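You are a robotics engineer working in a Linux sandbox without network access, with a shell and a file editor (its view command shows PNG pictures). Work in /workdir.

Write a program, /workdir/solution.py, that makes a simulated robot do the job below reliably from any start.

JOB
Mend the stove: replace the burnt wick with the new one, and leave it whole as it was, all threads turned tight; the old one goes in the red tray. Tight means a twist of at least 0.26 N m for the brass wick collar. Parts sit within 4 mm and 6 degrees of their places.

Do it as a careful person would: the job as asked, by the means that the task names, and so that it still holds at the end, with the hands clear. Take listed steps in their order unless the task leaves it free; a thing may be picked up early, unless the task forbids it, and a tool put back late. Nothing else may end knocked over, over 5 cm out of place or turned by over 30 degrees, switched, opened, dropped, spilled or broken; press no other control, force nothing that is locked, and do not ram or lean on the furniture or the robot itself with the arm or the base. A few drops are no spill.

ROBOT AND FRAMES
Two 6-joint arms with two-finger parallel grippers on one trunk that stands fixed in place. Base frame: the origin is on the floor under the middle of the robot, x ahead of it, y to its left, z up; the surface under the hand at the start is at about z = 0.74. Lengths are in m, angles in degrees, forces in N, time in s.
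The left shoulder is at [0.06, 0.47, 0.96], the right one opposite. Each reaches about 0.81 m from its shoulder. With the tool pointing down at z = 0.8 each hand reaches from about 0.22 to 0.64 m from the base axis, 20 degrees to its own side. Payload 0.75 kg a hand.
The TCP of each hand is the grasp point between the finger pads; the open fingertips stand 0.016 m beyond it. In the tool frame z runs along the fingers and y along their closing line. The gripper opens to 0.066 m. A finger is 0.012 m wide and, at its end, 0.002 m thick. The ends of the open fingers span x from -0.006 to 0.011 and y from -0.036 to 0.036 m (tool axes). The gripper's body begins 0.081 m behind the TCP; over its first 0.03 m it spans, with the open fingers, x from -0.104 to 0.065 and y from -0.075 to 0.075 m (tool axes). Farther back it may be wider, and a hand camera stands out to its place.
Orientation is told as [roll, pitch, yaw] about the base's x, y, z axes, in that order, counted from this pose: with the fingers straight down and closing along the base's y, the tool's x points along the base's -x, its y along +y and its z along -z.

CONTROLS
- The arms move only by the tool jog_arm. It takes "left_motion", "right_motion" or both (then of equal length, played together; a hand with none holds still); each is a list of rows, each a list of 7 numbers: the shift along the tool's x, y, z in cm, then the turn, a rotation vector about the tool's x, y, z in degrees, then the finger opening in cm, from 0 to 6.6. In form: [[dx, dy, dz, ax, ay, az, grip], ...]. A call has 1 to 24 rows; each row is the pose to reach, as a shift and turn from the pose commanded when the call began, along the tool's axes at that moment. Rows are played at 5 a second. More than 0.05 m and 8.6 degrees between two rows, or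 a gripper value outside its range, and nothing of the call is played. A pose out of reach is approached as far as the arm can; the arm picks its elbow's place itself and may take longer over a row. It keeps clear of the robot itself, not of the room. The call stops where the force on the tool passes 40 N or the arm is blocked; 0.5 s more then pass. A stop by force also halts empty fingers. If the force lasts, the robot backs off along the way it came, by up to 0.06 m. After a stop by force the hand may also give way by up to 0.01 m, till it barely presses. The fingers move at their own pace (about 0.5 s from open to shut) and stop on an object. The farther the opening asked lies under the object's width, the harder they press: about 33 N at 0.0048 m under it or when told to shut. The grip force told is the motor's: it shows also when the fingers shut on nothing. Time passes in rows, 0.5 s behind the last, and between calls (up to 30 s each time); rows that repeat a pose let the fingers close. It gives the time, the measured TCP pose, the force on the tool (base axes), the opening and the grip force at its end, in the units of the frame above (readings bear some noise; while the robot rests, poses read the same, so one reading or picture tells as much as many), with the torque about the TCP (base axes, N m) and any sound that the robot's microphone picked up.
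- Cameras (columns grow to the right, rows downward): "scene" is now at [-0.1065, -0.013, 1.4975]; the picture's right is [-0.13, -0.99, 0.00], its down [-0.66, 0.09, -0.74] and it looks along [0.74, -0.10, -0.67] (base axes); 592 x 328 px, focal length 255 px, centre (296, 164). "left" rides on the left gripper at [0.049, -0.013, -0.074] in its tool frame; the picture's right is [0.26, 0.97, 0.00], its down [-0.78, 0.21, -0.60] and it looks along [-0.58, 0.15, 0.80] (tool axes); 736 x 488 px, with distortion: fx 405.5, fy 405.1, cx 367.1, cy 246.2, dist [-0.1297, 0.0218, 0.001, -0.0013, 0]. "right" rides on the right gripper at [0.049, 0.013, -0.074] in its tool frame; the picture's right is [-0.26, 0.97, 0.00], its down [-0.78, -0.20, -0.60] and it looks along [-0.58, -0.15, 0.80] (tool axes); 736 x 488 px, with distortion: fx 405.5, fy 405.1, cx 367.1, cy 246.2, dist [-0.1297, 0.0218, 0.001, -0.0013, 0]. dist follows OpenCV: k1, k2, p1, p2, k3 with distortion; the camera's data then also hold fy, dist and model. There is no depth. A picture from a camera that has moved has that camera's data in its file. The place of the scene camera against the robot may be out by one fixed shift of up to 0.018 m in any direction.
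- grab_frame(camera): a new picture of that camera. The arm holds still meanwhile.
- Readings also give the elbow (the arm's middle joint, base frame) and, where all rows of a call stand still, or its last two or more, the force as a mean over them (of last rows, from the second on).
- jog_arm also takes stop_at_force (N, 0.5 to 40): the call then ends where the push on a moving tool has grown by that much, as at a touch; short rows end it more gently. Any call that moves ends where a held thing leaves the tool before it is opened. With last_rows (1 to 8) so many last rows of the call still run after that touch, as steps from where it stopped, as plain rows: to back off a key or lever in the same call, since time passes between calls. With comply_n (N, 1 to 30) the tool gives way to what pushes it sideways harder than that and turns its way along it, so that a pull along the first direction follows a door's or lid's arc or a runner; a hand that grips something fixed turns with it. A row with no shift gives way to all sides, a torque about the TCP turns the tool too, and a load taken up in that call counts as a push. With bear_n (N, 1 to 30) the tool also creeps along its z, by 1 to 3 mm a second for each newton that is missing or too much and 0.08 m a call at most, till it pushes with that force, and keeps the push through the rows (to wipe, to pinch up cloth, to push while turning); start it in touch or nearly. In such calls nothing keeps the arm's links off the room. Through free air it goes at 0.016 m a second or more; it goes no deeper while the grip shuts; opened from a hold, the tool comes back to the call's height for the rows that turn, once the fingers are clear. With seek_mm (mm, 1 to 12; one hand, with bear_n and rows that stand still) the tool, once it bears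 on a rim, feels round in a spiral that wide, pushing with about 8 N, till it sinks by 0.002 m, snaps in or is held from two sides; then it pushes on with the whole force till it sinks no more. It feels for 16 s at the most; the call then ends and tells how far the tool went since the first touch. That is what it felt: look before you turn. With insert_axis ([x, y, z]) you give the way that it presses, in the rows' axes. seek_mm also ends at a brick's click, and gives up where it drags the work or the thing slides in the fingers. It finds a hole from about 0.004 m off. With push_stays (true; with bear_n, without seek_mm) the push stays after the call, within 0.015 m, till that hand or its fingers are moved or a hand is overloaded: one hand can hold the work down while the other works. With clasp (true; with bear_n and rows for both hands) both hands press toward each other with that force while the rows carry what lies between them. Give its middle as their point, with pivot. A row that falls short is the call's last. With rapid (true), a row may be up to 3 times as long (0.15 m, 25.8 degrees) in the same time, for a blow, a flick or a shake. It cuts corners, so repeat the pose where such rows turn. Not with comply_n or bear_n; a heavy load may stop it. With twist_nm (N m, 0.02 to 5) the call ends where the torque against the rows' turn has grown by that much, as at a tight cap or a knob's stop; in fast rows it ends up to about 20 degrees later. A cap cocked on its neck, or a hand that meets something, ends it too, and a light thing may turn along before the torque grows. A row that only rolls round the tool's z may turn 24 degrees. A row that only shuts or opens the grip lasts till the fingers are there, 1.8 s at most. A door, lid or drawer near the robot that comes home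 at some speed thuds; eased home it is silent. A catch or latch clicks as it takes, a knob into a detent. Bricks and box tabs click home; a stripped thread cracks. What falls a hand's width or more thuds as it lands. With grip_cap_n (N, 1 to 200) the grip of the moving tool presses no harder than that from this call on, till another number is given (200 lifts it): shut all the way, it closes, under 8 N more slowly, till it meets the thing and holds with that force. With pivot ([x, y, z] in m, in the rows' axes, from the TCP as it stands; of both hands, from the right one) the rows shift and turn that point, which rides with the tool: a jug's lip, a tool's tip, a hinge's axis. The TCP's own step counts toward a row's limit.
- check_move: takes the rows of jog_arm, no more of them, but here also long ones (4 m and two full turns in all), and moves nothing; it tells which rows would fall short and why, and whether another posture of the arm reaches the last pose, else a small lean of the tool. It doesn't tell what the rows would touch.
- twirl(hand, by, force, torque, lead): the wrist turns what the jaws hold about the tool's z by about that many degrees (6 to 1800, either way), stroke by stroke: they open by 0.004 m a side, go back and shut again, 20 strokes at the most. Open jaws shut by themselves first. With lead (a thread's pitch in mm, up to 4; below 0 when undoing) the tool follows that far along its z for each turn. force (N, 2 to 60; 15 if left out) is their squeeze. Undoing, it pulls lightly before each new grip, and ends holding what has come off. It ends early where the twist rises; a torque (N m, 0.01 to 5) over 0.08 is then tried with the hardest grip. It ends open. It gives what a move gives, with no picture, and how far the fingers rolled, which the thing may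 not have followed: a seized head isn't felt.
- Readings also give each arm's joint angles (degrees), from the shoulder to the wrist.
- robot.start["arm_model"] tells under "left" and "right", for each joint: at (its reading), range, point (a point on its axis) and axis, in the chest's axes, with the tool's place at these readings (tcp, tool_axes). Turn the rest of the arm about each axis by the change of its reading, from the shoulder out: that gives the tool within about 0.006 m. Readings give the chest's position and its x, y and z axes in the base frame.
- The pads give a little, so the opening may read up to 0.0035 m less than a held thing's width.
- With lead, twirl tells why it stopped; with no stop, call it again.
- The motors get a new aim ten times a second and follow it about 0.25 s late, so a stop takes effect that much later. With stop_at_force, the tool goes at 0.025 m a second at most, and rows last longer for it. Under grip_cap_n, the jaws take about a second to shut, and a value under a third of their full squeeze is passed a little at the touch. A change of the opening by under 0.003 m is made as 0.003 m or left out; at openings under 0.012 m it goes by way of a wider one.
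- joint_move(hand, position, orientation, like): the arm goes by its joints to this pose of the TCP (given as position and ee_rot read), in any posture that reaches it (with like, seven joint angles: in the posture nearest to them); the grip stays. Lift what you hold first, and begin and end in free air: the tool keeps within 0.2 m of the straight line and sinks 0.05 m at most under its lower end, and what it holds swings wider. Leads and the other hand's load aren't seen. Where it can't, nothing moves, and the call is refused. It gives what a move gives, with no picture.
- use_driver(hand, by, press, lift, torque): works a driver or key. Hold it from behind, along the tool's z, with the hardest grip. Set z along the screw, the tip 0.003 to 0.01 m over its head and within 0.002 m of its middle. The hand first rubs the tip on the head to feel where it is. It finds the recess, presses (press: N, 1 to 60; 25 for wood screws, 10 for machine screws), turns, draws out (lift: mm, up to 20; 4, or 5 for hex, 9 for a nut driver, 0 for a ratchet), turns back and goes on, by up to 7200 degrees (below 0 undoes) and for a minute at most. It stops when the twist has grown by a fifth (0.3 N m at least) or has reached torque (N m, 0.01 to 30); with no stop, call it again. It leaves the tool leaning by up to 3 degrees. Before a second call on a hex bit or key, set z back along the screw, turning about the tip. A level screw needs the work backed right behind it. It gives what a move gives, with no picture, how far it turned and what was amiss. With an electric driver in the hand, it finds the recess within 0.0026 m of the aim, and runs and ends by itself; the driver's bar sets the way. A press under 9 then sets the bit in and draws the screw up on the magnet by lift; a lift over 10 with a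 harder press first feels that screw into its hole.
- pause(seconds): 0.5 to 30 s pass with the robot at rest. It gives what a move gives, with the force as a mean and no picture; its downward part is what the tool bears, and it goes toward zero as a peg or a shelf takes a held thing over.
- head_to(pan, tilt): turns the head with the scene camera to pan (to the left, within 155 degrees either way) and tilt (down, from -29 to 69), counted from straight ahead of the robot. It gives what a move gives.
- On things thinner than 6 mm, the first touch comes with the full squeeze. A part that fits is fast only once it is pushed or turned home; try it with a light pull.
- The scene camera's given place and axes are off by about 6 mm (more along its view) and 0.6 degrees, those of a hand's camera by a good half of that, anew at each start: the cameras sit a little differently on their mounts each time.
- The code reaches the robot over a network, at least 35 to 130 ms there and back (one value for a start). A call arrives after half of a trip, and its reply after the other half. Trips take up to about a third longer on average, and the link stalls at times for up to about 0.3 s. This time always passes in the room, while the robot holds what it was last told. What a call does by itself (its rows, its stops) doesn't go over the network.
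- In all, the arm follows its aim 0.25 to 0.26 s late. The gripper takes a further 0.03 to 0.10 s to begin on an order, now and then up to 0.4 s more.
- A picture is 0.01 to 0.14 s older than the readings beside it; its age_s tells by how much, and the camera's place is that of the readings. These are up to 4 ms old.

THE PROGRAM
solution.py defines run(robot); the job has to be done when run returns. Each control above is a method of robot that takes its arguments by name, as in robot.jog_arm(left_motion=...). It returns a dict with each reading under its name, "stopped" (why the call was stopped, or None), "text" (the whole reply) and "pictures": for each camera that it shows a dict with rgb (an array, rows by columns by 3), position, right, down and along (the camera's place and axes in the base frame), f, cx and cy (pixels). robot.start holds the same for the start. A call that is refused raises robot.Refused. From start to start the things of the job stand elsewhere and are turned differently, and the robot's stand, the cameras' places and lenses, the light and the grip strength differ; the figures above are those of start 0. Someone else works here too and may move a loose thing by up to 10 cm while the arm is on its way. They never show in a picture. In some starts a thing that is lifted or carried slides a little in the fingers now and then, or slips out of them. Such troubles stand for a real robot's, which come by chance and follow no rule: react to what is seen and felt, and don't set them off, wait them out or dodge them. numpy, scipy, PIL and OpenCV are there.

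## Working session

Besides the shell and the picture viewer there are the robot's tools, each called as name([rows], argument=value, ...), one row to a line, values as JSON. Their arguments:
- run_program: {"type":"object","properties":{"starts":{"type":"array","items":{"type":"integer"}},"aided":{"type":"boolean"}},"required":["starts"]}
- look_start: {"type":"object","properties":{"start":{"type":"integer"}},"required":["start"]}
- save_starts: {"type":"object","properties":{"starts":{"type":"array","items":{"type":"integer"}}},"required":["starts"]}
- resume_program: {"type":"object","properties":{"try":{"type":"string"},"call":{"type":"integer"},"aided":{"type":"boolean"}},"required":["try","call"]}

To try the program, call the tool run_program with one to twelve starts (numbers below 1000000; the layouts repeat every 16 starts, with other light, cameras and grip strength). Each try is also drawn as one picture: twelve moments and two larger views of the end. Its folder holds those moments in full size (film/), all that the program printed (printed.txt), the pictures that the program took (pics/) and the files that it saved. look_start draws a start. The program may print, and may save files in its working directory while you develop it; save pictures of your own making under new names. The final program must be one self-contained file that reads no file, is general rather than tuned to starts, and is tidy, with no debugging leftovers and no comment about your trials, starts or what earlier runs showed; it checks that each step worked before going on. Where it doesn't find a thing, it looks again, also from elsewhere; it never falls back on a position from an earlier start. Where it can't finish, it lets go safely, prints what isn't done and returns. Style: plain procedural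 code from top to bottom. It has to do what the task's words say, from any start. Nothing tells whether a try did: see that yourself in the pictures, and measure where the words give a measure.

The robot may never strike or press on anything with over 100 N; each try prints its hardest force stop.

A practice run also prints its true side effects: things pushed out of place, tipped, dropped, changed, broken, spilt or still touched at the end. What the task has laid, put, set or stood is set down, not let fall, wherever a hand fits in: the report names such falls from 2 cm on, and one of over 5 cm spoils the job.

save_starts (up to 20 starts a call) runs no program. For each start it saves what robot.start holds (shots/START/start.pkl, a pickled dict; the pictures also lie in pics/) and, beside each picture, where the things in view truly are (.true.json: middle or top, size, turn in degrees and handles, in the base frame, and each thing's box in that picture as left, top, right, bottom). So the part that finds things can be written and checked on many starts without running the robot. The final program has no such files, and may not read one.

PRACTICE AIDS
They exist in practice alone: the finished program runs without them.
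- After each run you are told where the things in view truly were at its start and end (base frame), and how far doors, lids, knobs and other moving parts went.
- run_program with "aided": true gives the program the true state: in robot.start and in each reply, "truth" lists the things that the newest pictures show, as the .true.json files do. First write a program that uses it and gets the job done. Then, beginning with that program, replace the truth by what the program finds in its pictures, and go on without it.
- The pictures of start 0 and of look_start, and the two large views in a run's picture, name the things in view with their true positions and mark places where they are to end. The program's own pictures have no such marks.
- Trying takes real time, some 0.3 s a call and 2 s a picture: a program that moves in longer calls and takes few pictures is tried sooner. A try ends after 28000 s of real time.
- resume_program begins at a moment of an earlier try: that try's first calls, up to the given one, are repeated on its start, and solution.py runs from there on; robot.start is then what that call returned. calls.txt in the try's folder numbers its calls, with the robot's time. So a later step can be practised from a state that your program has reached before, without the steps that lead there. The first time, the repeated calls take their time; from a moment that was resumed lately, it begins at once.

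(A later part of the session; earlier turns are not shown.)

```bash
cd /workdir; cat dev/dbg2.py; cat dev/r5.py dev/x5.py dev/x4.py; wc -l runs/029_start101/dbg.txt runs/031_start100/dbg.txt; cat runs/029_start101/printed.txt | head -50; cat runs/031_start100/printed.txt | head
```

```text
# ================= dev hooks
import pickle, time, os, traceback
np.set_printoptions(precision=4,suppress=True,linewidth=200)
def P(*a): open('dbg.txt','a').write(' '.join(str(x) for x in a)+'\n')
DBG=Record(n=0,calls=0,t=0,truth={},depth=0,t0=time.time(),last=None)
TN={'tank':'paraffin stove tank','red tray':'red tray','burnt wick':'burnt wick','new wick':'new wick','wick collar':'collar','flame spreader':'spreader','burner cone':'cone','chimney':'chimney','top plate':'top plate','pan rest':'pan rest'}
def fmt(T): return f"{(T[:3,3]*1000).round(1)} {turn_of(T).round(1)}"
class Spy:
    def __init__(s,r): s.r=r;s.start=r.start;s.Refused=r.Refused
    def __getattr__(s,k):
        def f(**kw):
            r=getattr(s.r,k)(**kw);DBG.calls+=1;DBG.last=r
            if 'time_s' in r: DBG.t=r['time_s']
            if k=='grab_frame': DBG.truth={x['name']:x for x in r.get('truth') or []}
            ex={a:b for a,b in r.items() if not a.startswith(('left_','right_','chest','head pan','time_s','text','pictures','truth','stopped','taken','stops so')) and 'joints allow' not in a}
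            if r.get('stopped') or ex: P('  #',DBG.calls,k,'stopped:',r.get('stopped'),ex);r['stopped']=r.get('stopped') and r['stopped'][:20]
            return r
        return f
def snap(): return pickle.dumps({k:v for k,v in vars(world).items() if k!='robot'})
def save_state(tag):
    os.makedirs('s',exist_ok=True);open(f's/{DBG.calls:03d}_{tag.replace(" ","_")}.pkl','wb').write(snap())
class _U(pickle.Unpickler):
    def find_class(s,m,n): return Record if n=='Record' else super().find_class(m,n)
def load_state(robot,path):
    vars(world).update(_U(open(path,'rb')).load());world.robot=Spy(robot);DBG.calls=int(os.path.basename(path)[:3])
import sys,types
_m=sys.modules.setdefault('recmod',types.ModuleType('recmod'));_m.Record=Record;Record.__module__='recmod'
def keepview(v,name):
    DBG.n+=1;v['id']=DBG.n;os.makedirs('v',exist_ok=True)
    pickle.dump(dict(pic=dict(rgb=v['rgb'].astype('uint8'),f=v['focal'][0],fy=v['focal'][1],cx=v['centre'][0],cy=v['centre'][1],dist=v['dist']),pose=v['pose'],cover=v['cover'],hand=name,truth=DBG.truth,call=DBG.calls,world=snap()),open(f'v/{DBG.n:03d}.pkl','wb'))
    P('  '*DBG.depth+f'look {DBG.n} {name} call {DBG.calls}');return v
_look=look;_lfh=look_from_head
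def look(arm): return keepview(_look(arm),arm.name)
def look_from_head(p,t): return keepview(_lfh(p,t),'scene')
def truth_of(th):
    for n,x in DBG.truth.items():
        if TN.get(th.name,'?') in n and 'centre' in x and 'goal' not in n:
            return f"truth d={((middle_of(th)-x['centre'])*1000).round(0)} tilt {x.get('tilt')} yaw {x.get('yaw')}"
    return ''
def armstat(arm):
    s,t=gap_between(tool_at(arm,arm.aim),tool(arm))
    return f"p={(tool(arm)[:3,3]*1000).round(1)} err={(s*1000).round(1)} {norm(t):.1f}deg F={DBG.last and DBG.last.get(arm.name+'_force')} Tz={arm.torque[2]} gap={arm.gap*1000:.1f}"
def short(a): return getattr(a,'name','hold') if isinstance(a,Record) else (str(round(float(a),4)) if isinstance(a,(int,float,np.floating)) else '.')
def hook(name,after=None,enter=True,state=False):
    fn=globals()[name]
    def w(*a,**k):
        head=f"{name}({','.join(short(x) for x in a)}{','+str(k) if k else ''})";c0=DBG.calls
        if state: save_state(name+'_'+'_'.join(short(x) for x in a))
        if enter: P('  '*DBG.depth+head,f'[call {DBG.calls} t {DBG.t:.0f} real {time.time()-DBG.t0:.0f}]')
        DBG.depth+=enter
        try: r=fn(*a,**k)
        except (Trouble,GiveUp) as e:
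            if not getattr(e,'seen',0): P('  '*DBG.depth+'!!',head,e);e.seen=1
            raise
        finally: DBG.depth-=enter
        if after: P('  '*DBG.depth+head,'->',after(r,c0,*a))
        return r
    globals()[name]=w
_locate=locate
def locate(*a,**k):
    r=_locate(*a,**k);DBG.fit=(r,a[2]);return r
def fitstat(th):
    r,f=DBG.fit;c=(0,0,th.height/2)
    return f"sh {r['share']:.2f} n {r['count']:.0f} moved {((apply(r['frame'],c)-apply(f,c))*1000).round(1)} {turn_of(r['frame']@inv(f)).round(1)} at {(th.frame[:3,3]*1000).round(1)} tilt {tilt_of(th.frame):.1f} yaw {bearing(th.frame[:,0])-90:.1f} {truth_of(th)}"
hook('observe',lambda r,c,v,th,*a:f"{r} "+(fitstat(th) if r is not None else ''),False)
hook('observe_held',lambda r,c,v,arm,*a:f'{r} at {(arm.held.frame[:3,3]*1000).round(1)} tilt {tilt_of(arm.held.frame):.1f} last '+fitstat(arm.held),False)
hook('measure_turn',lambda r,c,arm,part:f"yaw {bearing(part.frame[:,0])-90:.1f} tank {bearing(world.tank.frame[:,0])-90:.1f} truth {ty('chimney')} {ty('tank')}",False)
hook('triangulate',lambda r,c,th,*a:f"sh {r[0]['share']:.2f} {r[1]['share']:.2f} ev {r[0]['evidence']+r[1]['evidence']:.0f} {(apply(r[1]['frame'],(0,0,th.height/2))*1000).round()} tilt {tilt_of(r[1]['frame']):.0f}",False)
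hook('note_found',lambda r,c,th,*a:f'fallen {th.fallen} on {th.on and th.on.name} {truth_of(th)}',False)
hook('sight_stove',lambda r,c,*a:fitstat(world.tank),False)
hook('search',lambda r,c,v,th,*a:[f"sh {x['share']:.2f} li {x['likeness']:.2f} n {x['count']:.0f} {(x['frame'][:3,3]*1000).round()} tilt {tilt_of(x['frame']):.0f} yaw {bearing(x['frame'][:,0]):.0f}" for x in r[:3]],False)
hook('solve_calibration',lambda r,c,arm,*a:f"miss {r[1]:.2f} off {r[0][0].round(2)} shift {(r[0][1]*1000).round(1)} stove {fmt(r[0][2])} mount {fmt(inv(arm.mount)@r[0][3])}",False)
hook('calibrate_mount',lambda r,c,arm:fmt(arm.mount),False)
hook('choose_pick',lambda r,c,part,*a:f"{r[0].name} {'foot' if r[1] is part.foot else 'top' if r[1] is part.top else 'side'} lean {min(tilt_of(r[2]),180-tilt_of(r[2])):.0f} world lean {180-tilt_of(part.frame@r[2]):.0f} q {posture(r[0],part.frame@r[2]).round()} cpu {time.process_time():.0f}",False)
for _n in('move','travel','settle','roll','set_fingers','press'): hook(_n,lambda r,c,arm,*a:f"{r or ''} calls {DBG.calls-c} {armstat(arm)} q6={arm.angles[5]:.1f}",False)
for _n in('pick_up','set_down','lift_off','wiggle','let_go','put_aside','find','grip_collar','survey','hand_over','come_in'): hook(_n)
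for _n in('lower','collar_is_free','inspect'): hook(_n,lambda r,*a:r)
hook('collar_height',lambda r,*a:round(r*1000,2),False)
for _n in('try_to_bring','unscrew_collar','run_collar_down','tighten_collar'): hook(_n,state=True)
hook('is_missing',lambda r,c,v,th:f'{r} '+fitstat(th),False)
_ip=in_place
def in_place(part,base):
    r=_ip(part,base)
    if r or (base and part.on is base and part.known): P('  in_place',part.name,base and base.name,r,base and fmt(inv(place_on(part,base))@part.frame))
    return r
_run=run
def run(robot):
    try: _run(Spy(robot))
    except Exception: P(traceback.format_exc());raise
    P('END calls',DBG.calls,'t',DBG.t,'real',round(time.time()-DBG.t0),'cpu',round(time.process_time()))
def load_view_state(robot,path):
    import io
    d=pickle.load(open(path,'rb'));vars(world).update(_U(io.BytesIO(d['world'])).load());world.robot=Spy(robot);DBG.calls=d['call'];DBG.n=int(os.path.basename(path)[:3])
    for a in world.arms.values():
        if a.name+'_position' in robot.start: take_reading(a,robot.start)
def ty(n):
    return next((f"{x.get('yaw')}/{x['centre']}" for k,x in DBG.truth.items() if n in k and 'centre' in x),None)
START=int(os.getcwd().split('start')[-1]) if 'start' in os.getcwd() else -1
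RESUME={33:('026_start33',40,7,1),100:('026_start100',69,10,1),101:('026_start101',33,5,1),104:('026_start104',9,0,1),105:('026_start105',86,13,1)}

# ---- resume from a saved view (dev only)
def refresh():
    keep=dict(vars(world));old={t.name:t for t in world.things};describe_things()
    for t in world.things:
        for k in('top','foot','lying','solids','points'):
            if hasattr(t,k): setattr(old[t.name],k,getattr(t,k))
    vars(world).update(keep)
def run(robot):
    src,n,first,count=RESUME[START]
    describe_things();load_view_state(robot,f'/workdir/runs/{src}/v/{n:03d}.pkl');refresh();w=world
    steps=[lambda p=p:bring(p) for p in reversed([w.collar]+w.covers)]+[lambda:bring(w.old_wick,w.tray),lambda:bring(w.new_wick,w.tank),lambda:screw_collar_on(w.worker),lambda:bring(w.spreader,w.tank)]+[lambda p=p,u=u:fit_over(p,u) for u,p in zip(w.covers,w.covers[1:])]
    try:
        for s in steps[first:first+count]: s()
        print('DONE')
    except (Trouble,GiveUp) as e: print('Stopped',e)
    except Exception: P(traceback.format_exc());raise
    for arm in sorted(world.arms.values(), key=lambda arm: arm.held is None): stand_back(arm)

# ---- forced drops (dev only)
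_rng=np.random.default_rng(START)
_plan=DROPS.get(START) if 'DROPS' in globals() else None
if _plan is None: _plan={int(k):int(_rng.integers(6,46)) for k in _rng.choice(14,NDROP if 'NDROP' in globals() else 4,replace=False)}
_ORDER=['pan rest','top plate','chimney','burner cone','flame spreader','wick collar','burnt wick','new wick','wick collar','flame spreader','burner cone','chimney','top plate','pan rest']
DBG.rows=None;DBG.stage=0
_lo=lift_off
def lift_off(arm):
    n=arm.held.name
    if DBG.stage<14 and n==_ORDER[DBG.stage]:
        DBG.rows=_plan.get(DBG.stage);DBG.stage+=1
    _lo(arm)
_lw=lower
def lower(*a):
    DBG.rows=None;return _lw(*a)
_ga=Spy.__getattr__
def _g2(s,k):
    f=_ga(s,k)
    if k!='jog_arm': return f
    def g(**kw):
        key=next(x for x in kw if x.endswith('_motion'));arm=world.arms[key[:-7]];rows=kw[key]
        if DBG.rows is None or not arm.held: return f(**kw)
        if DBG.rows>=len(rows):
            DBG.rows-=len(rows);return f(**kw)
        k=DBG.rows;DBG.rows=None
        tail=[rows[min(k+i,len(rows)-1)][:6]+[arm.hold.opening] for i in range(2)]
        tail+=[tail[-1]]
        f(**{key:(rows[:k]+tail)[-99:]}) if k+3<=24 else (f(**{key:rows[:k]}),f(**{key:[[0]*6+[arm.hold.opening]]*3}))
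        r=f(**{key:[[0]*6+[0]]*4});r['stopped']='forced drop'
        P('  DROP',arm.held.name,'at',(arm.held.frame[:3,3]*1000).round(),'tcp',r[arm.name+'_position']);print('DROP',arm.held.name,DBG.stage)
        return r
    return g
Spy.__getattr__=_g2
   475 runs/029_start101/dbg.txt
   717 runs/031_start100/dbg.txt
  1192 total
Trying again: the fingers did not close on the wick collar as they should.
Trying again: the fingers did not close on the wick collar as they should.
Trying again: the fingers did not close on the wick collar as they should.
Trying again: the fingers did not close on the wick collar as they should.
Trying again: the fingers did not close on the wick collar as they should.
Trying again: the fingers did not close on the wick collar as they should.
Trying again: the fingers did not close on the wick collar as they should.
Trying again: the fingers did not close on the wick collar as they should.
Trying again: the fingers did not close on the wick collar as they should.
Trying again: the fingers did not close on the wick collar as they should.
Trying again: the fingers did not close on the wick collar as they should.
Trying again: the fingers did not close on the wick collar as they should.
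Trying again: the fingers did not close on the wick collar as they should.
Trying again: the fingers did not close on the wick collar as they should.
Trying again: the fingers did not close on the wick collar as they should.
Trying again: the fingers did not close on the wick collar as they should.
Trying again: the fingers did not close on the wick collar as they should.
Trying again: the fingers did not close on the wick collar as they should.
Trying again: the fingers did not close on the wick collar as they should.
Trying again: the fingers did not close on the wick collar as they should.
Trying again: the fingers did not close on the wick collar as they should.
Trying again: the fingers did not close on the wick collar as they should.
Trying again: the fingers did not close on the wick collar as they should.
Trying again: the fingers did not close on the wick collar as they should.
Trying again: the fingers did not close on the wick collar as they should.
Trying again: the fingers did not close on the wick collar as they should.
Trying again: the fingers did not close on the wick collar as they should.
Trying again: the fingers did not close on the wick collar as they should.
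Trying again: the fingers did not close on the wick collar as they should.
Stopped the wick collar could not be brought to its place
Trying again: the left arm was stopped on its way.
Trying again: the burner cone is not where it should be.
Stopped the burner cone is nowhere to be found
```

```bash
cd /workdir; sed -e 's/  */ /g' runs/029_start101/dbg.txt | cut -c1-230 | head -75
```

```text
try_to_bring(wick collar,.,30.0) [call 184 t 0 real 450]
 find(wick collar) [call 184 t 0 real 450]
 inspect(wick collar,.,0.16,0.32) [call 184 t 0 real 450]
 travel(left,.) -> calls 1 p=[264.5 325.1 943.8] err=[-2.3 -1.6 1.4] 0.9deg F=[-0.2, -0.3, -0.9] Tz=0.01 gap=66.1 q6=9.7
 look 34 left call 186
 observe(.,tank,.,.,.) -> True sh 0.69 n 229 moved [-0.2 0.2 -0.3] [ 0.2 0.1 -0.1] at [552.6 305.5 738.9] tilt 0.2 yaw -90.2 truth d=[ 15. 4. -29.] tilt 0 yaw -91.0
 search(.,wick collar,.,0.16) -> []
 inspect(wick collar,.,0.16,0.32) -> False
 travel(left,.) -> calls 1 p=[ 358.4 499.6 1050.9] err=[-1.6 -0.3 1. ] 0.6deg F=[-0.5, -0.1, -1.1] Tz=-0.01 gap=66.1 q6=-3.6
 look 35 scene call 189
 search(.,wick collar,.,0.75) -> ['sh 0.35 li 0.39 n 8 [702. 301. 771.] tilt 99 yaw 102']
 inspect(wick collar,.,0.06,0.28) [call 189 t 426 real 485]
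 travel(left,.) -> calls 1 p=[585.1 299.6 920.2] err=[-3.4 -3.7 3.7] 0.8deg F=[0.8, 0.2, 0.1] Tz=0.01 gap=66.1 q6=5.0
 look 36 left call 191
 observe(.,tank,.,.,.) -> True sh 0.66 n 139 moved [-0.8 -3. 2.4] [ 0.1 -0.3 0. ] at [552.2 302.2 741.6] tilt 0.3 yaw -90.0 truth d=[ 14. 1. -26.] tilt 0 yaw -91.0
 search(.,wick collar,.,0.06) -> ['sh 0.40 li 0.30 n 32 [674. 349. 772.] tilt 126 yaw 17']
 travel(left,.) -> calls 1 p=[584.2 422.9 884.8] err=[-0.7 -2.9 -1.8] 0.5deg F=[6.7, -0.4, -0.3] Tz=-0.04 gap=66.1 q6=-54.1
 look 37 left call 193
 triangulate(wick collar,.,.,.) -> sh 0.40 0.33 ev 5 [653. 351. 757.] tilt 127
 inspect(wick collar,.,0.06,0.28) -> False
 travel(left,.) -> calls 1 p=[ 359.2 497.3 1053.1] err=[-0.8 -2.6 3.2] 1.1deg F=[1.8, -0.2, 1.0] Tz=-0.04 gap=66.1 q6=-3.6
 look 38 scene call 196
 search(.,wick collar,.,0.75) -> []
 inspect(wick collar,.,0.16,0.34) [call 196 t 449 real 527]
 travel(left,.) -> calls 1 p=[264.8 333.8 962. ] err=[-1.1 -0.4 3.7] 0.9deg F=[-0.2, 1.3, 1.0] Tz=-0.01 gap=66.1 q6=10.1
 look 39 left call 198
 observe(.,tank,.,.,.) -> True sh 0.71 n 247 moved [ 0.3 0.1 -0.3] [ 0.2 -0.1 -0. ] at [553.1 305.4 738.9] tilt 0.2 yaw -90.1 truth d=[ 15. 4. -29.] tilt 0 yaw -91.0
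 search(.,wick collar,.,0.16) -> []
 inspect(wick collar,.,0.16,0.34) -> False
 inspect(wick collar,.,0.16,0.34) [call 198 t 455 real 545]
 travel(left,.) -> calls 1 p=[149. 339.8 990.3] err=[-2.8 0.7 0.9] 0.7deg F=[0.6, -1.6, -0.4] Tz=0.0 gap=66.1 q6=10.6
 look 40 left call 200
 observe(.,tank,.,.,.) -> True sh 0.66 n 64 moved [ 1.2 1.4 -0.1] [ 0.1 -0. -0.1] at [554.1 306.7 739.1] tilt 0.1 yaw -90.1 
 search(.,wick collar,.,0.16) -> ['sh 0.55 li 0.43 n 29 [205. 406. 772.] tilt 101 yaw 84']
 travel(left,.) -> calls 1 p=[187.5 353.5 928.9] err=[-1.9 2. 0.3] 0.9deg F=[1.0, 0.0, 1.3] Tz=-0.04 gap=66.1 q6=34.4
 look 41 left call 202
 triangulate(wick collar,.,.,.) -> sh 0.53 0.63 ev 39 [203. 380. 767.] tilt 100
 note_found(wick collar,.) -> fallen True on None truth d=[ 1. 6. -1.] tilt 100 yaw -166.0
 inspect(wick collar,.,0.16,0.34) -> True
 choose_pick(wick collar,table) -> left side lean 90 world lean 31 q [ 28. 23. 134. 3. 58. 24.] cpu 40
 pick_up(left,wick collar,hold,.) [call 202 t 478 real 581]
 travel(left,.) -> calls 1 p=[224.7 372.4 801.7] err=[-1.5 1.1 0.3] 0.7deg F=[0.5, -0.4, -0.2] Tz=0.02 gap=66.1 q6=24.4
 look 42 left call 204
 observe(.,wick collar,.,.,{'least': 0.27}) -> True sh 0.56 n 105 moved [-0.2 -0.6 0. ] [-0.4 0.1 -0.2] at [205.6 404.1 771.3] tilt 99.5 yaw -186.5 truth d=[ 1. 5. -1.] tilt 100 yaw -166.0
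 come_in(left,.) [call 204 t 483 real 586]
 move(left,.) -> calls 1 p=[219.8 373.8 792.4] err=[-1.3 0.9 -0.5] 0.6deg F=[0.7, -0.6, -0.4] Tz=0.0 gap=66.1 q6=23.9
 settle(left,0.002) -> calls 0 p=[219.8 373.8 792.4] err=[-1.3 0.9 -0.5] 0.6deg F=[0.7, -0.6, -0.4] Tz=0.0 gap=66.1 q6=23.9
 move(left,.) -> calls 1 p=[205.7 378. 766.8] err=[ 0. -1.1 1.2] 0.9deg F=[0.2, -1.5, 0.5] Tz=-0.01 gap=66.1 q6=23.7
 settle(left,0.0012,{'gains': [0.8]}) -> calls 1 p=[203.8 380.8 765.1] err=[-1.8 1.8 -0.5] 0.1deg F=[0.5, -1.4, 0.4] Tz=-0.02 gap=66.1 q6=23.5
 settle(left,0.0012,{'gains': (0.5, 0.35, 0.25, 0.25, 0.25)}) -> calls 1 p=[205.5 380.1 765. ] err=[-0.2 1. -0.6] 0.3deg F=[1.7, -1.0, -0.7] Tz=-0.06 gap=66.1 q6=23.5
 set_fingers(left,0.0,200.0) -> calls 1 p=[205. 380. 765.3] err=[-0.7 0.9 -0.2] 0.3deg F=[0.2, 0.2, 0.2] Tz=-0.02 gap=43.4 q6=23.4
 set_fingers(left,6.4) -> calls 1 p=[204.4 380. 765.5] err=[-1.2 0.9 -0.1] 0.2deg F=[-0.5, 0.4, 0.5] Tz=0.0 gap=64.4 q6=23.7
 move(left,.) -> calls 1 p=[225.1 372.2 800.3] err=[-0.9 1.3 -1.1] 0.4deg F=[-0.3, 0.4, -1.2] Tz=0.03 gap=64.4 q6=23.9
 !! pick_up(left,wick collar,hold,.) the fingers did not close on the wick collar as they should
 choose_pick(wick collar,table) -> left side lean 90 world lean 31 q [ 28. 23. 134. 3. 58. 24.] cpu 41
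 pick_up(left,wick collar,hold,.) [call 211 t 497 real 601]
 travel(left,.) -> calls 1 p=[223.4 372.2 800.1] err=[-2.5 1.3 -1.3] 0.5deg F=[-0.2, 0.4, -1.6] Tz=-0.02 gap=64.4 q6=24.2
 look 43 left call 213
 observe(.,wick collar,.,.,{'least': 0.27}) -> True sh 0.55 n 104 moved [ 0.1 0.1 -0.1] [ 0. 0. -0.1] at [205.8 404.2 771.2] tilt 99.5 yaw -186.6 truth d=[ 1. 5. -1.] tilt 100 yaw -166.0
 come_in(left,.) [call 213 t 501 real 606]
 move(left,.) -> calls 1 p=[220.9 372.8 792.9] err=[-0.3 -0. 0.1] 0.1deg F=[0.9, -0.3, -1.0] Tz=0.03 gap=64.4 q6=24.2
 settle(left,0.002) -> calls 0 p=[220.9 372.8 792.9] err=[-0.3 -0. 0.1] 0.1deg F=[0.9, -0.3, -1.0] Tz=0.03 gap=64.4 q6=24.2
 move(left,.) -> calls 1 p=[205.7 379.1 765. ] err=[-0.1 -0. -0.4] 0.2deg F=[-0.6, -0.4, -0.4] Tz=-0.03 gap=64.4 q6=23.8
 settle(left,0.0012,{'gains': [0.8]}) -> calls 0 p=[205.7 379.1 765. ] err=[-0.1 -0. -0.4] 0.2deg F=[-0.6, -0.4, -0.4] Tz=-0.03 gap=64.4 q6=23.8
 settle(left,0.0012,{'gains': (0.5, 0.35, 0.25, 0.25, 0.25)}) -> calls 0 p=[205.7 379.1 765. ] err=[-0.1 -0. -0.4] 0.2deg F=[-0.6, -0.4, -0.4] Tz=-0.03 gap=64.4 q6=23.8
 set_fingers(left,0.0,200.0) -> calls 1 p=[205.7 379.1 765. ] err=[-0. -0. -0.4] 0.2deg F=[1.5, 0.4, 0.5] Tz=0.02 gap=43.4 q6=23.8
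 set_fingers(left,6.4) -> calls 1 p=[205.9 379.1 764.9] err=[ 0.2 -0.1 -0.6] 0.2deg F=[1.6, -0.1, -0.9] Tz=-0.04 gap=64.4 q6=23.8
 move(left,.) -> calls 1 p=[224.2 371.3 801.2] err=[-1.8 0.4 -0.1] 0.4deg F=[-0.4, -0.4, -0.4] Tz=-0.03 gap=64.4 q6=24.2
 !! pick_up(left,wick collar,hold,.) the fingers did not close on the wick collar as they should
 choose_pick(wick collar,table) -> left side lean 90 world lean 31 q [ 28. 23. 134. 3. 58. 24.] cpu 42
 pick_up(left,wick collar,hold,.) [call 218 t 511 real 622]
 travel(left,.) -> calls 1 p=[225.4 371. 801.5] err=[-0.6 0. 0.1] 0.2deg F=[0.8, -0.5, 0.7] Tz=0.04 gap=64.4 q6=24.4
 look 44 left call 220
 observe(.,wick collar,.,.,{'least': 0.27}) -> True sh 0.57 n 105 moved [-0.1 -0.6 -0.1] [-0.1 0.1 -1. ] at [206.1 403.6 771.1] tilt 99.5 yaw -187.0 truth d=[ 2. 6. -1.] tilt 100 yaw -167.0
 come_in(left,.) [call 220 t 515 real 627]
```

```bash
cd /workdir; sed -e 's/  */ /g' runs/031_start100/dbg.txt | cut -c1-230 | grep -v '^ triangulate' | head -50
```

```text
try_to_bring(burner cone,tank,9.0) [call 393 t 0 real 888]
 find(burner cone) [call 393 t 0 real 888]
 inspect(burner cone,.,0.16,0.32) [call 393 t 0 real 888]
 travel(left,.) -> calls 1 p=[ 408.6 305.1 1058.2] err=[-0.4 0.6 -2.1] 0.4deg F=[-0.6, -0.2, -0.7] Tz=0.0 gap=66.1 q6=10.4
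 look 70 left call 395
 observe(.,tank,.,.,.) -> True sh 0.61 n 215 moved [-1.1 1.1 0.5] [0.2 0. 0. ] at [548.1 296.2 741. ] tilt 0.2 yaw -261.2 truth d=[ 11. -5. -26.] tilt 0 yaw -93.0
 search(.,burner cone,.,0.16) -> ['sh 0.49 li 0.50 n 25 [682. 280. 836.] tilt 128 yaw -143', 'sh 0.39 li 0.48 n 24 [542. 295. 844.] tilt 134 yaw -160', 'sh 0.39 li 0.48 n 24 [561. 298. 857.] tilt 52 yaw 179']
 travel(left,.) -> calls 1 p=[632.7 395.9 925.7] err=[-0.1 1.2 -3.2] 0.3deg F=[6.0, -0.4, 1.9] Tz=0.0 gap=66.1 q6=-56.4
 look 71 left call 397
 travel(left,.) -> calls 1 p=[505.2 387.4 949.7] err=[-0.2 0.4 -2.3] 0.6deg F=[-0.5, -0.2, -0.8] Tz=0.0 gap=66.1 q6=-52.8
 look 72 left call 399
 travel(left,.) -> calls 1 p=[ 469.2 382.5 1017.2] err=[ 1. -0.2 -2.8] 0.4deg F=[1.9, -1.3, 1.1] Tz=0.02 gap=66.1 q6=-53.1
 look 73 left call 401
 inspect(burner cone,.,0.16,0.32) -> False
 travel(left,.) -> calls 1 p=[ 360.4 500.1 1051.1] err=[0.2 0.1 1.1] 0.1deg F=[0.9, 0.4, -0.9] Tz=0.0 gap=66.1 q6=-2.9
 look 74 scene call 404
 search(.,burner cone,.,0.75) -> ['sh 0.48 li 0.42 n 20 [721. 270. 821.] tilt 179 yaw 180', 'sh 0.44 li 0.42 n 18 [570. -28. 822.] tilt 180 yaw -180']
 inspect(burner cone,.,0.06,0.28) [call 404 t 885 real 922]
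 travel(left,.) -> calls 1 p=[ 573.4 274.1 1012. ] err=[ 1.1 0.9 -7.3] 0.9deg F=[1.9, -0.7, 0.3] Tz=-0.04 gap=66.1 q6=9.1
 look 75 left call 406
 observe(.,tank,.,.,.) -> True sh 0.61 n 86 moved [0.3 0.5 1.2] [ 0.3 0.3 -0. ] at [549.4 295.7 741.8] tilt 0.4 yaw -261.2 truth d=[ 13. -5. -26.] tilt 0 yaw -93.0
 search(.,burner cone,.,0.06) -> ['sh 0.36 li 0.35 n 10 [609. 182. 809.] tilt 96 yaw -178', 'sh 0.36 li 0.33 n 36 [533. 284. 951.] tilt 158 yaw 179']
 travel(left,.) -> calls 1 p=[575.7 303.9 936.1] err=[-0.4 0.3 -5.6] 0.5deg F=[2.8, 0.0, -0.3] Tz=-0.01 gap=66.1 q6=-51.2
 look 76 left call 408
 travel(left,.) -> calls 1 p=[ 489.4 370.2 1047.2] err=[ 0.5 1.3 -2.9] 0.3deg F=[0.3, 0.0, -0.5] Tz=0.04 gap=66.1 q6=-53.1
 look 77 left call 410
 inspect(burner cone,.,0.06,0.28) -> False
 inspect(burner cone,.,0.06,0.28) [call 410 t 904 real 943]
 travel(left,.) -> calls 1 p=[ 360.9 498.7 1051.1] err=[ 0.7 -1.3 1.1] 0.2deg F=[1.2, -0.2, 0.0] Tz=0.0 gap=66.1 q6=-2.6
 travel(right,.) -> calls 1 p=[ 441.1 -101.2 953. ] err=[-0.9 0.1 0.1] 0.2deg F=[1.3, 1.1, 0.1] Tz=-0.01 gap=66.1 q6=3.5
 look 78 right call 413
 observe(.,tank,.,.,.) -> None 
 search(.,burner cone,.,0.06) -> ['sh 0.35 li 0.48 n 28 [575. -23. 810.] tilt 126 yaw 124', 'sh 0.36 li 0.44 n 14 [568. -28. 816.] tilt 91 yaw 29']
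 travel(right,.) -> calls 1 p=[442.8 -0.4 874.5] err=[ 0. -0.1 -4. ] 0.3deg F=[1.2, 1.0, 0.2] Tz=0.0 gap=66.1 q6=69.5
 look 79 right call 415
 inspect(burner cone,.,0.06,0.28) -> False
 travel(right,.) -> calls 1 p=[ 360.1 -499.7 1049.7] err=[ 0.1 0.3 -0.3] 0.4deg F=[2.2, 0.5, 0.1] Tz=-0.01 gap=66.1 q6=-5.4
 look 80 scene call 418
 search(.,burner cone,.,0.75) -> ['sh 0.47 li 0.42 n 20 [720. 281. 822.] tilt 179 yaw 180', 'sh 0.37 li 0.45 n 17 [569. -17. 822.] tilt 180 yaw 180']
 inspect(burner cone,.,0.06,0.28) [call 418 t 929 real 975]
 travel(left,.) -> calls 1 p=[580.7 289.5 950.2] err=[ 0.6 1.2 -3.2] 0.5deg F=[1.6, -0.1, -0.5] Tz=0.02 gap=66.1 q6=8.4
 look 81 left call 420
 observe(.,tank,.,.,.) -> True sh 0.67 n 121 moved [-0.6 0.9 1.5] [ 0.3 -0. -0. ] at [548.6 296.2 742.1] tilt 0.3 yaw -261.2 truth d=[ 12. -5. -25.] tilt 0 yaw -93.0
 search(.,burner cone,.,0.06) -> ['sh 0.49 li 0.29 n 43 [741. 343. 842.] tilt 124 yaw 22', 'sh 0.39 li 0.39 n 12 [738. 304. 782.] tilt 99 yaw -74', 'sh 0.45 li 0.28 n 14 [719. 365. 778.] tilt 96 yaw 86']
 travel(left,.) -> calls 1 p=[623.5 432.4 935.1] err=[-1. 1.2 -1.6] 0.1deg F=[-0.3, -0.3, 0.0] Tz=0.0 gap=66.1 q6=-57.0
 look 82 left call 422
 inspect(burner cone,.,0.06,0.28) -> False
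 inspect(burner cone,.,0.06,0.28) [call 422 t 944 real 998]
 travel(left,.) -> calls 1 p=[ 360.6 500. 1049.3] err=[ 0.4 0. -0.7] 0.6deg F=[1.2, 0.3, 0.5] Tz=-0.02 gap=66.1 q6=-2.7
 travel(right,.) -> calls 1 p=[440.3 -91.1 952.3] err=[-1.9 0.3 0.1] 0.3deg F=[0.6, 0.7, -0.6] Tz=0.02 gap=66.1 q6=3.3
```

```bash
cd /workdir; sed -e 's/  */ /g' runs/031_start100/dbg.txt | cut -c1-250 | grep -v '^ triangulate' | grep -n -B8 -A32 'note_found' | head -120
```

```text
369- travel(right,.) -> calls 1 p=[ 149.3 -318.3 1016.2] err=[ 0.1 0.5 -0.1] 0.6deg F=[0.5, 0.7, 0.1] Tz=-0.07 gap=66.1 q6=9.8
370- look 157 right call 591
371- observe(.,tank,.,.,.) -> None 
372- search(.,burner cone,.,0.16) -> ['sh 0.59 li 0.40 n 45 [ 207. -386. 946.] tilt 113 yaw -83', 'sh 0.49 li 0.40 n 20 [ 164. -451. 914.] tilt 80 yaw -59', 'sh 0.45 li 0.39 n 16 [ 184. -466. 880.] tilt 69 yaw -40']
373- travel(right,.) -> calls 1 p=[ 105.2 -303.9 1068. ] err=[0.2 0.3 0.5] 0.3deg F=[1.5, 0.8, -0.5] Tz=0.09 gap=66.1 q6=83.9
374- look 158 right call 593
375- travel(right,.) -> calls 1 p=[ 132.5 -351.7 1060.3] err=[-0.4 1.4 1.5] 0.3deg F=[0.3, 0.9, 0.6] Tz=-0.04 gap=66.1 q6=95.5
376- look 159 right call 595
377: note_found(burner cone,.) -> fallen True on None truth d=[ -9. -988. 156.] tilt 98 yaw -6.0
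378- inspect(burner cone,.,0.16,0.34) -> True
379- choose_pick(burner cone,tank) -> right top lean 25 world lean 53 q [ 15. 10. 118. -0. 107. -1.] cpu 316
380- pick_up(right,burner cone,hold,.) [call 595 t 1592 real 1881]
381- travel(right,.) -> calls 1 p=[ 264.2 -417.3 960.2] err=[-2.4 1.4 0.2] 0.8deg F=[-0.7, 0.8, 0.4] Tz=-0.03 gap=66.1 q6=-1.1
382- look 160 right call 597
383- observe(.,burner cone,.,.,{'least': 0.27}) -> False sh 0.09 n 13 moved [ 2.8 -16.7 4.6] [ 0.3 -1.9 -2.8] at [ 160.9 -452.3 922. ] tilt 78.5 yaw -98.6 truth d=[ -9. -988. 156.] tilt 98 yaw -6.0
384- !! pick_up(right,burner cone,hold,.) the burner cone is not where it should be
385- find(burner cone) [call 597 t 1597 real 1886]
386- inspect(burner cone,.,0.16,0.32) [call 597 t 1597 real 1886]
387- travel(right,.) -> calls 1 p=[ 80.7 -436.7 1079.8] err=[-0.6 0.9 2.3] 0.5deg F=[0.3, 0.9, 0.9] Tz=0.02 gap=66.1 q6=43.2
388- look 161 right call 599
389- observe(.,tank,.,.,.) -> None 
390- search(.,burner cone,.,0.16) -> ['sh 0.45 li 0.51 n 15 [ 178. -497. 910.] tilt 99 yaw -100', 'sh 0.45 li 0.49 n 16 [ 198. -433. 861.] tilt 73 yaw -117', 'sh 0.42 li 0.43 n 13 [ 179. -425. 908.] tilt 90 yaw 175']
391- inspect(burner cone,.,0.16,0.32) -> False
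392- travel(right,.) -> calls 1 p=[ 358.8 -501.1 1052. ] err=[-1.2 -1.1 2. ] 0.4deg F=[0.4, -0.7, 0.3] Tz=0.02 gap=66.1 q6=-5.6
393- look 162 scene call 602
394- search(.,burner cone,.,0.75) -> ['sh 0.46 li 0.42 n 19 [721. 271. 821.] tilt 179 yaw 180', 'sh 0.43 li 0.38 n 18 [567. -29. 823.] tilt 180 yaw -180']
395- inspect(burner cone,.,0.06,0.28) [call 602 t 1613 real 1905]
396- travel(left,.) -> calls 1 p=[580.9 278.3 952.8] err=[-0.7 -1.5 0.2] 0.3deg F=[-0.2, -0.1, -0.1] Tz=-0.02 gap=66.1 q6=8.5
397- look 163 left call 604
398- observe(.,tank,.,.,.) -> True sh 0.68 n 118 moved [-1.8 -7. 1.8] [ 0.4 -0. -0. ] at [548.6 296.4 742.3] tilt 0.4 yaw -261.3 truth d=[ 12. -5. -25.] tilt 0 yaw -93.0
399- search(.,burner cone,.,0.06) -> ['sh 0.46 li 0.29 n 39 [741. 341. 843.] tilt 124 yaw 24']
400- travel(left,.) -> calls 1 p=[624.7 428.7 936.9] err=[ 0.2 -0.2 -1. ] 0.3deg F=[1.8, 0.2, 0.3] Tz=0.01 gap=66.1 q6=-56.9
401- look 164 left call 606
402- inspect(burner cone,.,0.06,0.28) -> False
403- inspect(burner cone,.,0.06,0.28) [call 606 t 1628 real 1919]
404- travel(left,.) -> calls 1 p=[ 360.7 499.4 1051.5] err=[ 0.5 -0.6 1.5] 0.2deg F=[1.2, -0.5, 0.4] Tz=0.01 gap=66.1 q6=-3.0
405- travel(right,.) -> calls 1 p=[ 440. -102.8 954.4] err=[ 0.2 -0.9 0.5] 0.1deg F=[-1.1, -0.7, -0.8] Tz=0.06 gap=66.1 q6=3.4
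406- look 165 right call 609
407- observe(.,tank,.,.,.) -> None 
408- search(.,burner cone,.,0.06) -> ['sh 0.63 li 0.45 n 44 [563. -27. 827.] tilt 114 yaw 117']
409- travel(right,.) -> calls 1 p=[425.7 -8.8 900.7] err=[-0. 1.4 -1.5] 0.4deg F=[3.9, 5.2, 0.0] Tz=0.01 gap=66.1 q6=70.7
```

```bash
cd /workdir; sed -e 's/  */ /g' runs/031_start100/dbg.txt | cut -c1-250 | grep -v '^ triangulate' | grep -A9 'inspect(burner cone,.,0.16,0.34) \[' | grep -E 'travel\(left|look [0-9]+ left|search|stopped|!!' | head -70; grep -n -B6 -A3 'stopped on its way' runs/031_start100/dbg.txt | cut -c1-250
```

```text
 travel(left,.) -> calls 1 p=[427.2 304.4 981. ] err=[-0.9 1.7 -2. ] 0.4deg F=[0.4, -0.6, -0.4] Tz=-0.02 gap=66.1 q6=10.3
 look 85 left call 430
 search(.,burner cone,.,0.16) -> ['sh 0.58 li 0.38 n 57 [699. 342. 860.] tilt 149 yaw 7', 'sh 0.38 li 0.36 n 24 [613. 330. 878.] tilt 58 yaw -137']
 travel(left,.) -> calls 1 p=[603.5 413. 961.6] err=[-2.5 -0.2 -0.1] 0.4deg F=[-3.7, 0.1, -0.2] Tz=-0.01 gap=66.1 q6=-51.4
 look 86 left call 432
 travel(left,.) -> calls 1 p=[ 520.4 391.1 1034.5] err=[ 1.9 -0.3 -2.7] 0.3deg F=[2.9, -0.9, 1.1] Tz=0.01 gap=66.1 q6=-52.4
 look 87 left call 434
 travel(left,.) -> calls 1 p=[263.2 323.5 984. ] err=[0.7 0.2 1. ] 0.3deg F=[1.6, 0.4, 0.5] Tz=-0.02 gap=66.1 q6=14.9
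 look 88 left call 436
 search(.,burner cone,.,0.16) -> []
 travel(left,.) -> calls 1 p=[435.3 154.2 980. ] err=[-1.3 -1. -3. ] 0.5deg F=[-1.8, 0.4, -0.6] Tz=0.03 gap=66.1 q6=10.0
 look 89 left call 438
 search(.,burner cone,.,0.16) -> []
 travel(left,.) -> calls 1 p=[432.8 441.2 980.8] err=[-2.1 1.3 -2.3] 0.7deg F=[-2.9, 0.6, -0.6] Tz=-0.03 gap=66.1 q6=10.5
 look 90 left call 440
 search(.,burner cone,.,0.16) -> ['sh 0.46 li 0.39 n 17 [617. 586. 745.] tilt 61 yaw 59']
 travel(left,.) -> calls 1 p=[544.1 647.3 898.9] err=[-0.9 -0.1 -3.5] 0.4deg F=[0.7, 0.0, -0.5] Tz=-0.02 gap=66.1 q6=-52.0
 look 91 left call 442
 travel(left,.) -> calls 1 p=[279.7 183.1 980.6] err=[-0.9 1.5 -2.4] 0.6deg F=[-0.6, 1.0, -1.1] Tz=0.01 gap=66.1 q6=11.7
 look 92 left call 444
 search(.,burner cone,.,0.16) -> []
 travel(left,.) -> calls 1 p=[266.6 438.4 981.9] err=[-0.8 0.6 -1.2] 0.7deg F=[1.3, 0.1, -1.3] Tz=-0.03 gap=66.1 q6=15.3
 look 93 left call 446
 search(.,burner cone,.,0.16) -> ['sh 0.40 li 0.47 n 25 [460. 590. 874.] tilt 123 yaw -148', 'sh 0.41 li 0.40 n 7 [495. 663. 832.] tilt 89 yaw 33']
 travel(left,.) -> calls 1 p=[384.1 641.3 988.3] err=[-0.4 -0.5 -0.9] 0.4deg F=[-0.7, 0.3, -0.6] Tz=0.05 gap=66.1 q6=-54.8
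 look 94 left call 448
 travel(left,.) -> calls 1 p=[ 150.9 325.3 1014.7] err=[ 0.2 -1.3 0.8] 0.5deg F=[1.0, -2.4, 1.0] Tz=0.04 gap=66.1 q6=16.4
 look 95 left call 450
 search(.,burner cone,.,0.16) -> ['sh 0.37 li 0.35 n 30 [191. 448. 963.] tilt 127 yaw 73', 'sh 0.40 li 0.30 n 10 [126. 205. 937.] tilt 125 yaw -127', 'sh 0.37 li 0.30 n 8 [125. 200. 910.] tilt 121 yaw -130']
 travel(left,.) -> calls 1 p=[ 165.9 166.6 1012. ] err=[-0.8 0.7 -1.9] 0.6deg F=[0.1, -0.8, -0.3] Tz=0.01 gap=66.1 q6=12.0
 look 96 left call 452
 search(.,burner cone,.,0.16) -> ['sh 0.53 li 0.29 n 8 [173. 26. 899.] tilt 98 yaw -60']
 travel(left,.) -> calls 1 p=[ 158.7 435.9 1013.8] err=[ 0.5 -1. -0.1] 0.5deg F=[0.7, -0.2, -0.9] Tz=0.01 gap=66.1 q6=20.3
 look 97 left call 454
 search(.,burner cone,.,0.16) -> ['sh 0.36 li 0.39 n 22 [374. 648. 789.] tilt 47 yaw -158', 'sh 0.35 li 0.35 n 7 [146. 629. 947.] tilt 128 yaw 104']
 travel(left,.) -> calls 1 p=[248.6 633.8 953.2] err=[-1.3 -2.8 -0.6] 0.6deg F=[-0.8, -1.7, -1.0] Tz=0.09 gap=66.1 q6=-59.4
 look 98 left call 456
 travel(left,.) -> calls 1 p=[ 359.8 501.3 1048.4] err=[-0.4 1.3 -1.6] 0.5deg F=[1.5, 0.7, -0.6] Tz=-0.03 gap=66.1 q6=-3.1
 search(.,burner cone,.,0.16) -> ['sh 0.62 li 0.33 n 15 [572. 27. 769.] tilt 62 yaw 5', 'sh 0.44 li 0.46 n 34 [568. -37. 824.] tilt 97 yaw 88']
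 travel(left,.) -> calls 1 p=[456.4 582.2 979.1] err=[-2.6 -1.3 -4. ] 0.6deg F=[-0.1, -0.4, -0.8] Tz=0.01 gap=66.1 q6=10.0
 look 102 left call 466
 search(.,burner cone,.,0.16) -> ['sh 0.44 li 0.62 n 54 [404. 666. 880.] tilt 121 yaw -143', 'sh 0.42 li 0.56 n 24 [403. 711. 800.] tilt 26 yaw -144', 'sh 0.50 li 0.40 n 9 [666. 791. 802.] tilt 103 yaw 72']
 travel(left,.) -> calls 1 p=[296.9 701.7 995. ] err=[ 0.1 0.8 -0.5] 0.3deg F=[0.1, -0.3, 0.2] Tz=-0.03 gap=66.1 q6=-56.3
 look 103 left call 468
 travel(left,.) -> calls 1 p=[563.3 782.9 905.5] err=[-1.2 -0.5 -5.2] 0.9deg F=[-2.5, -2.3, -1.8] Tz=0.0 gap=66.1 q6=-56.0
 look 104 left call 470
 travel(left,.) -> calls 1 p=[ 359.6 500. 1050. ] err=[-0.6 -0. 0. ] 0.3deg F=[-0.2, -0.1, -0.5] Tz=0.0 gap=66.1 q6=-2.8
 search(.,burner cone,.,0.16) -> ['sh 0.56 li 0.41 n 16 [553. -32. 824.] tilt 108 yaw 60', 'sh 0.36 li 0.43 n 22 [575. -55. 797.] tilt 141 yaw -83']
 travel(left,.) -> calls 1 p=[308. 565.6 983.2] err=[ 1.9 -0.6 0.2] 0.4deg F=[2.2, -0.2, -0.5] Tz=0.03 gap=66.1 q6=12.9
 look 107 left call 478
 search(.,burner cone,.,0.16) -> []
 travel(left,.) -> calls 1 p=[ 359.8 499.7 1048.1] err=[-0.4 -0.3 -1.9] 0.5deg F=[1.3, -0.1, -1.8] Tz=0.03 gap=66.1 q6=-2.7
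 search(.,burner cone,.,0.16) -> []
 travel(left,.) -> calls 1 p=[175.9 539.1 982.8] err=[-0.9 -0. -0.2] 0.4deg F=[0.9, 0.1, -0.7] Tz=0.0 gap=66.1 q6=19.9
 look 109 left call 484
 search(.,burner cone,.,0.16) -> ['sh 0.60 li 0.33 n 23 [214. 510. 847.] tilt 78 yaw 129', 'sh 0.38 li 0.45 n 17 [221. 583. 782.] tilt 99 yaw 80', 'sh 0.52 li 0.30 n 12 [215. 490. 840.] tilt 81 yaw 152']
 travel(left,.) -> calls 1 p=[ 177.7 528.2 1023.6] err=[-0.4 -0.4 -0.3] 0.2deg F=[-0.8, -1.1, 0.3] Tz=0.02 gap=66.1 q6=-24.0
 look 110 left call 486
 # 487 jog_arm stopped: None {'left hand out of reach, approached as far as the arm can': "row 4 (row 4: the arm would meet the robot's body; short by 0.014 m and 1.0 degrees)"}
 !! travel(left,.) the left arm was stopped on its way
 travel(left,.) -> calls 1 p=[ 159.7 436.9 1014.1] err=[ 1.1 -0.7 0.2] 0.1deg F=[1.2, -0.6, -0.4] Tz=-0.04 gap=66.1 q6=20.3
 look 124 left call 521
 search(.,burner cone,.,0.16) -> ['sh 0.42 li 0.38 n 26 [376. 644. 795.] tilt 48 yaw -159', 'sh 0.38 li 0.37 n 8 [147. 628. 946.] tilt 129 yaw 102']
 travel(left,.) -> calls 1 p=[249.9 631.8 958.3] err=[-0.5 -2.9 -1.4] 0.2deg F=[-0.5, -0.1, -0.7] Tz=0.06 gap=66.1 q6=-59.7
 look 125 left call 523
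 travel(left,.) -> calls 1 p=[177.1 539.2 982.4] err=[-0.1 -1. -0.7] 0.1deg F=[0.8, 1.4, -1.3] Tz=-0.04 gap=66.1 q6=19.8
 look 126 left call 525
 search(.,burner cone,.,0.16) -> ['sh 0.57 li 0.34 n 21 [214. 509. 848.] tilt 76 yaw 124', 'sh 0.56 li 0.31 n 13 [215. 491. 837.] tilt 79 yaw 148', 'sh 0.37 li 0.44 n 16 [221. 583. 781.] tilt 98 yaw 80']
 travel(left,.) -> calls 1 p=[ 137.5 542.6 1014.7] err=[-0.8 -1.3 -1.2] 0.3deg F=[0.2, -0.9, -1.7] Tz=-0.01 gap=66.1 q6=-42.8
 look 127 left call 527
199-      search(.,burner cone,.,0.16) -> ['sh 0.60 li 0.33 n 23 [214. 510. 847.] tilt 78 yaw 129', 'sh 0.38 li 0.45 n 17 [221. 583. 782.] tilt 99 yaw 80', 'sh 0.52 li 0.30 n 12 [215. 490. 840.] tilt 81 yaw 152']
200-      travel(left,.) ->  calls 1 p=[ 177.7  528.2 1023.6] err=[-0.4 -0.4 -0.3] 0.2deg F=[-0.8, -1.1, 0.3] Tz=0.02 gap=66.1 q6=-24.0
201-      look 110 left call 486
202-      triangulate(burner cone,.,.,.) -> sh 0.51 0.33 ev 6 [207. 555. 848.] tilt 78
203-      triangulate(burner cone,.,.,.) -> sh 0.53 0.20 ev -2 [207. 531. 842.] tilt 81
204-  # 487 jog_arm stopped: None {'left hand out of reach, approached as far as the arm can': "row 4 (row 4: the arm would meet the robot's body; short by 0.014 m and 1.0 degrees)"}
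205:      !! travel(left,.) the left arm was stopped on its way
206-  find(burner cone) [call 488 t 1204 real 1360]
207-    inspect(burner cone,.,0.16,0.32) [call 488 t 1204 real 1360]
208-      travel(left,.) ->  calls 1 p=[ 208.2  497.7 1008.3] err=[-0.8 -1.2 -0.9] 0.5deg F=[0.7, -0.2, -0.8] Tz=0.0 gap=66.1 q6=12.5
```

```bash
cd /workdir; export OMP_NUM_THREADS=1 OPENBLAS_NUM_THREADS=1; cat dev/t59.py; sed -e 's/  */ /g' runs/031_start100/dbg.txt | cut -c1-250 | grep -A14 'look 126 left' | head -30; python dev/t59.py cone 031_start100:109 031_start100:110 031_start100:127 031_start100:128
```

```text
# sheet from several runs: RUN:N ...
exec(open('/workdir/dev/lib.py').read())
ims=[]
for a in sys.argv[2:]:
    run,n=a.split(':');v=load_view(run,int(n))
    print(a,{k.split()[-1]:(x['centre'],x.get('tilt')) for k,x in v['truth'].items() if 'centre' in x and sys.argv[1] in k})
    ims.append(cv2.resize(overlay(v,[]),(600,398)))
sheet(ims,cols=2 if len(ims)<5 else 3)
 look 126 left call 525
 observe(.,tank,.,.,.) -> None 
 search(.,burner cone,.,0.16) -> ['sh 0.57 li 0.34 n 21 [214. 509. 848.] tilt 76 yaw 124', 'sh 0.56 li 0.31 n 13 [215. 491. 837.] tilt 79 yaw 148', 'sh 0.37 li 0.44 n 16 [221. 583. 781.] tilt 98 yaw 80']
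 travel(left,.) -> calls 1 p=[ 137.5 542.6 1014.7] err=[-0.8 -1.3 -1.2] 0.3deg F=[0.2, -0.9, -1.7] Tz=-0.01 gap=66.1 q6=-42.8
 look 127 left call 527
 triangulate(burner cone,.,.,.) -> sh 0.57 0.12 ev -8 [203. 548. 857.] tilt 77
 triangulate(burner cone,.,.,.) -> sh 0.47 0.18 ev -9 [204. 526. 851.] tilt 79
 travel(left,.) -> calls 1 p=[184.6 523.6 943.7] err=[-1.5 -0.9 -0.2] 0.3deg F=[-1.2, 0.5, 0.4] Tz=0.0 gap=66.1 q6=-20.2
 look 128 left call 529
 triangulate(burner cone,.,.,.) -> sh 0.36 0.38 ev 4 [209. 540. 784.] tilt 98
 inspect(burner cone,.,0.16,0.34) -> False
 inspect(burner cone,.,0.16,0.34) [call 529 t 1340 real 1541]
 travel(left,.) -> calls 1 p=[266.5 437.9 982.4] err=[-0.9 -0.7 -0.7] 0.1deg F=[0.4, 0.2, -1.2] Tz=0.03 gap=66.1 q6=15.9
 look 129 left call 531
 observe(.,tank,.,.,.) -> True sh 0.46 n 37 moved [ 0.6 -1.6 -0.2] [-0.1 0. 0. ] at [549.4 294.8 740.4] tilt 0.1 yaw -261.2 truth d=[ 12. -6. -27.] tilt 0 yaw -93.0
031_start100:109 {'cone': ([0.208, 0.548, 0.774], 98)}
031_start100:110 {'cone': ([0.208, 0.548, 0.774], 98)}
031_start100:127 {'cone': ([0.208, 0.548, 0.774], 98)}
031_start100:128 {'cone': ([0.208, 0.548, 0.774], 98)}
```

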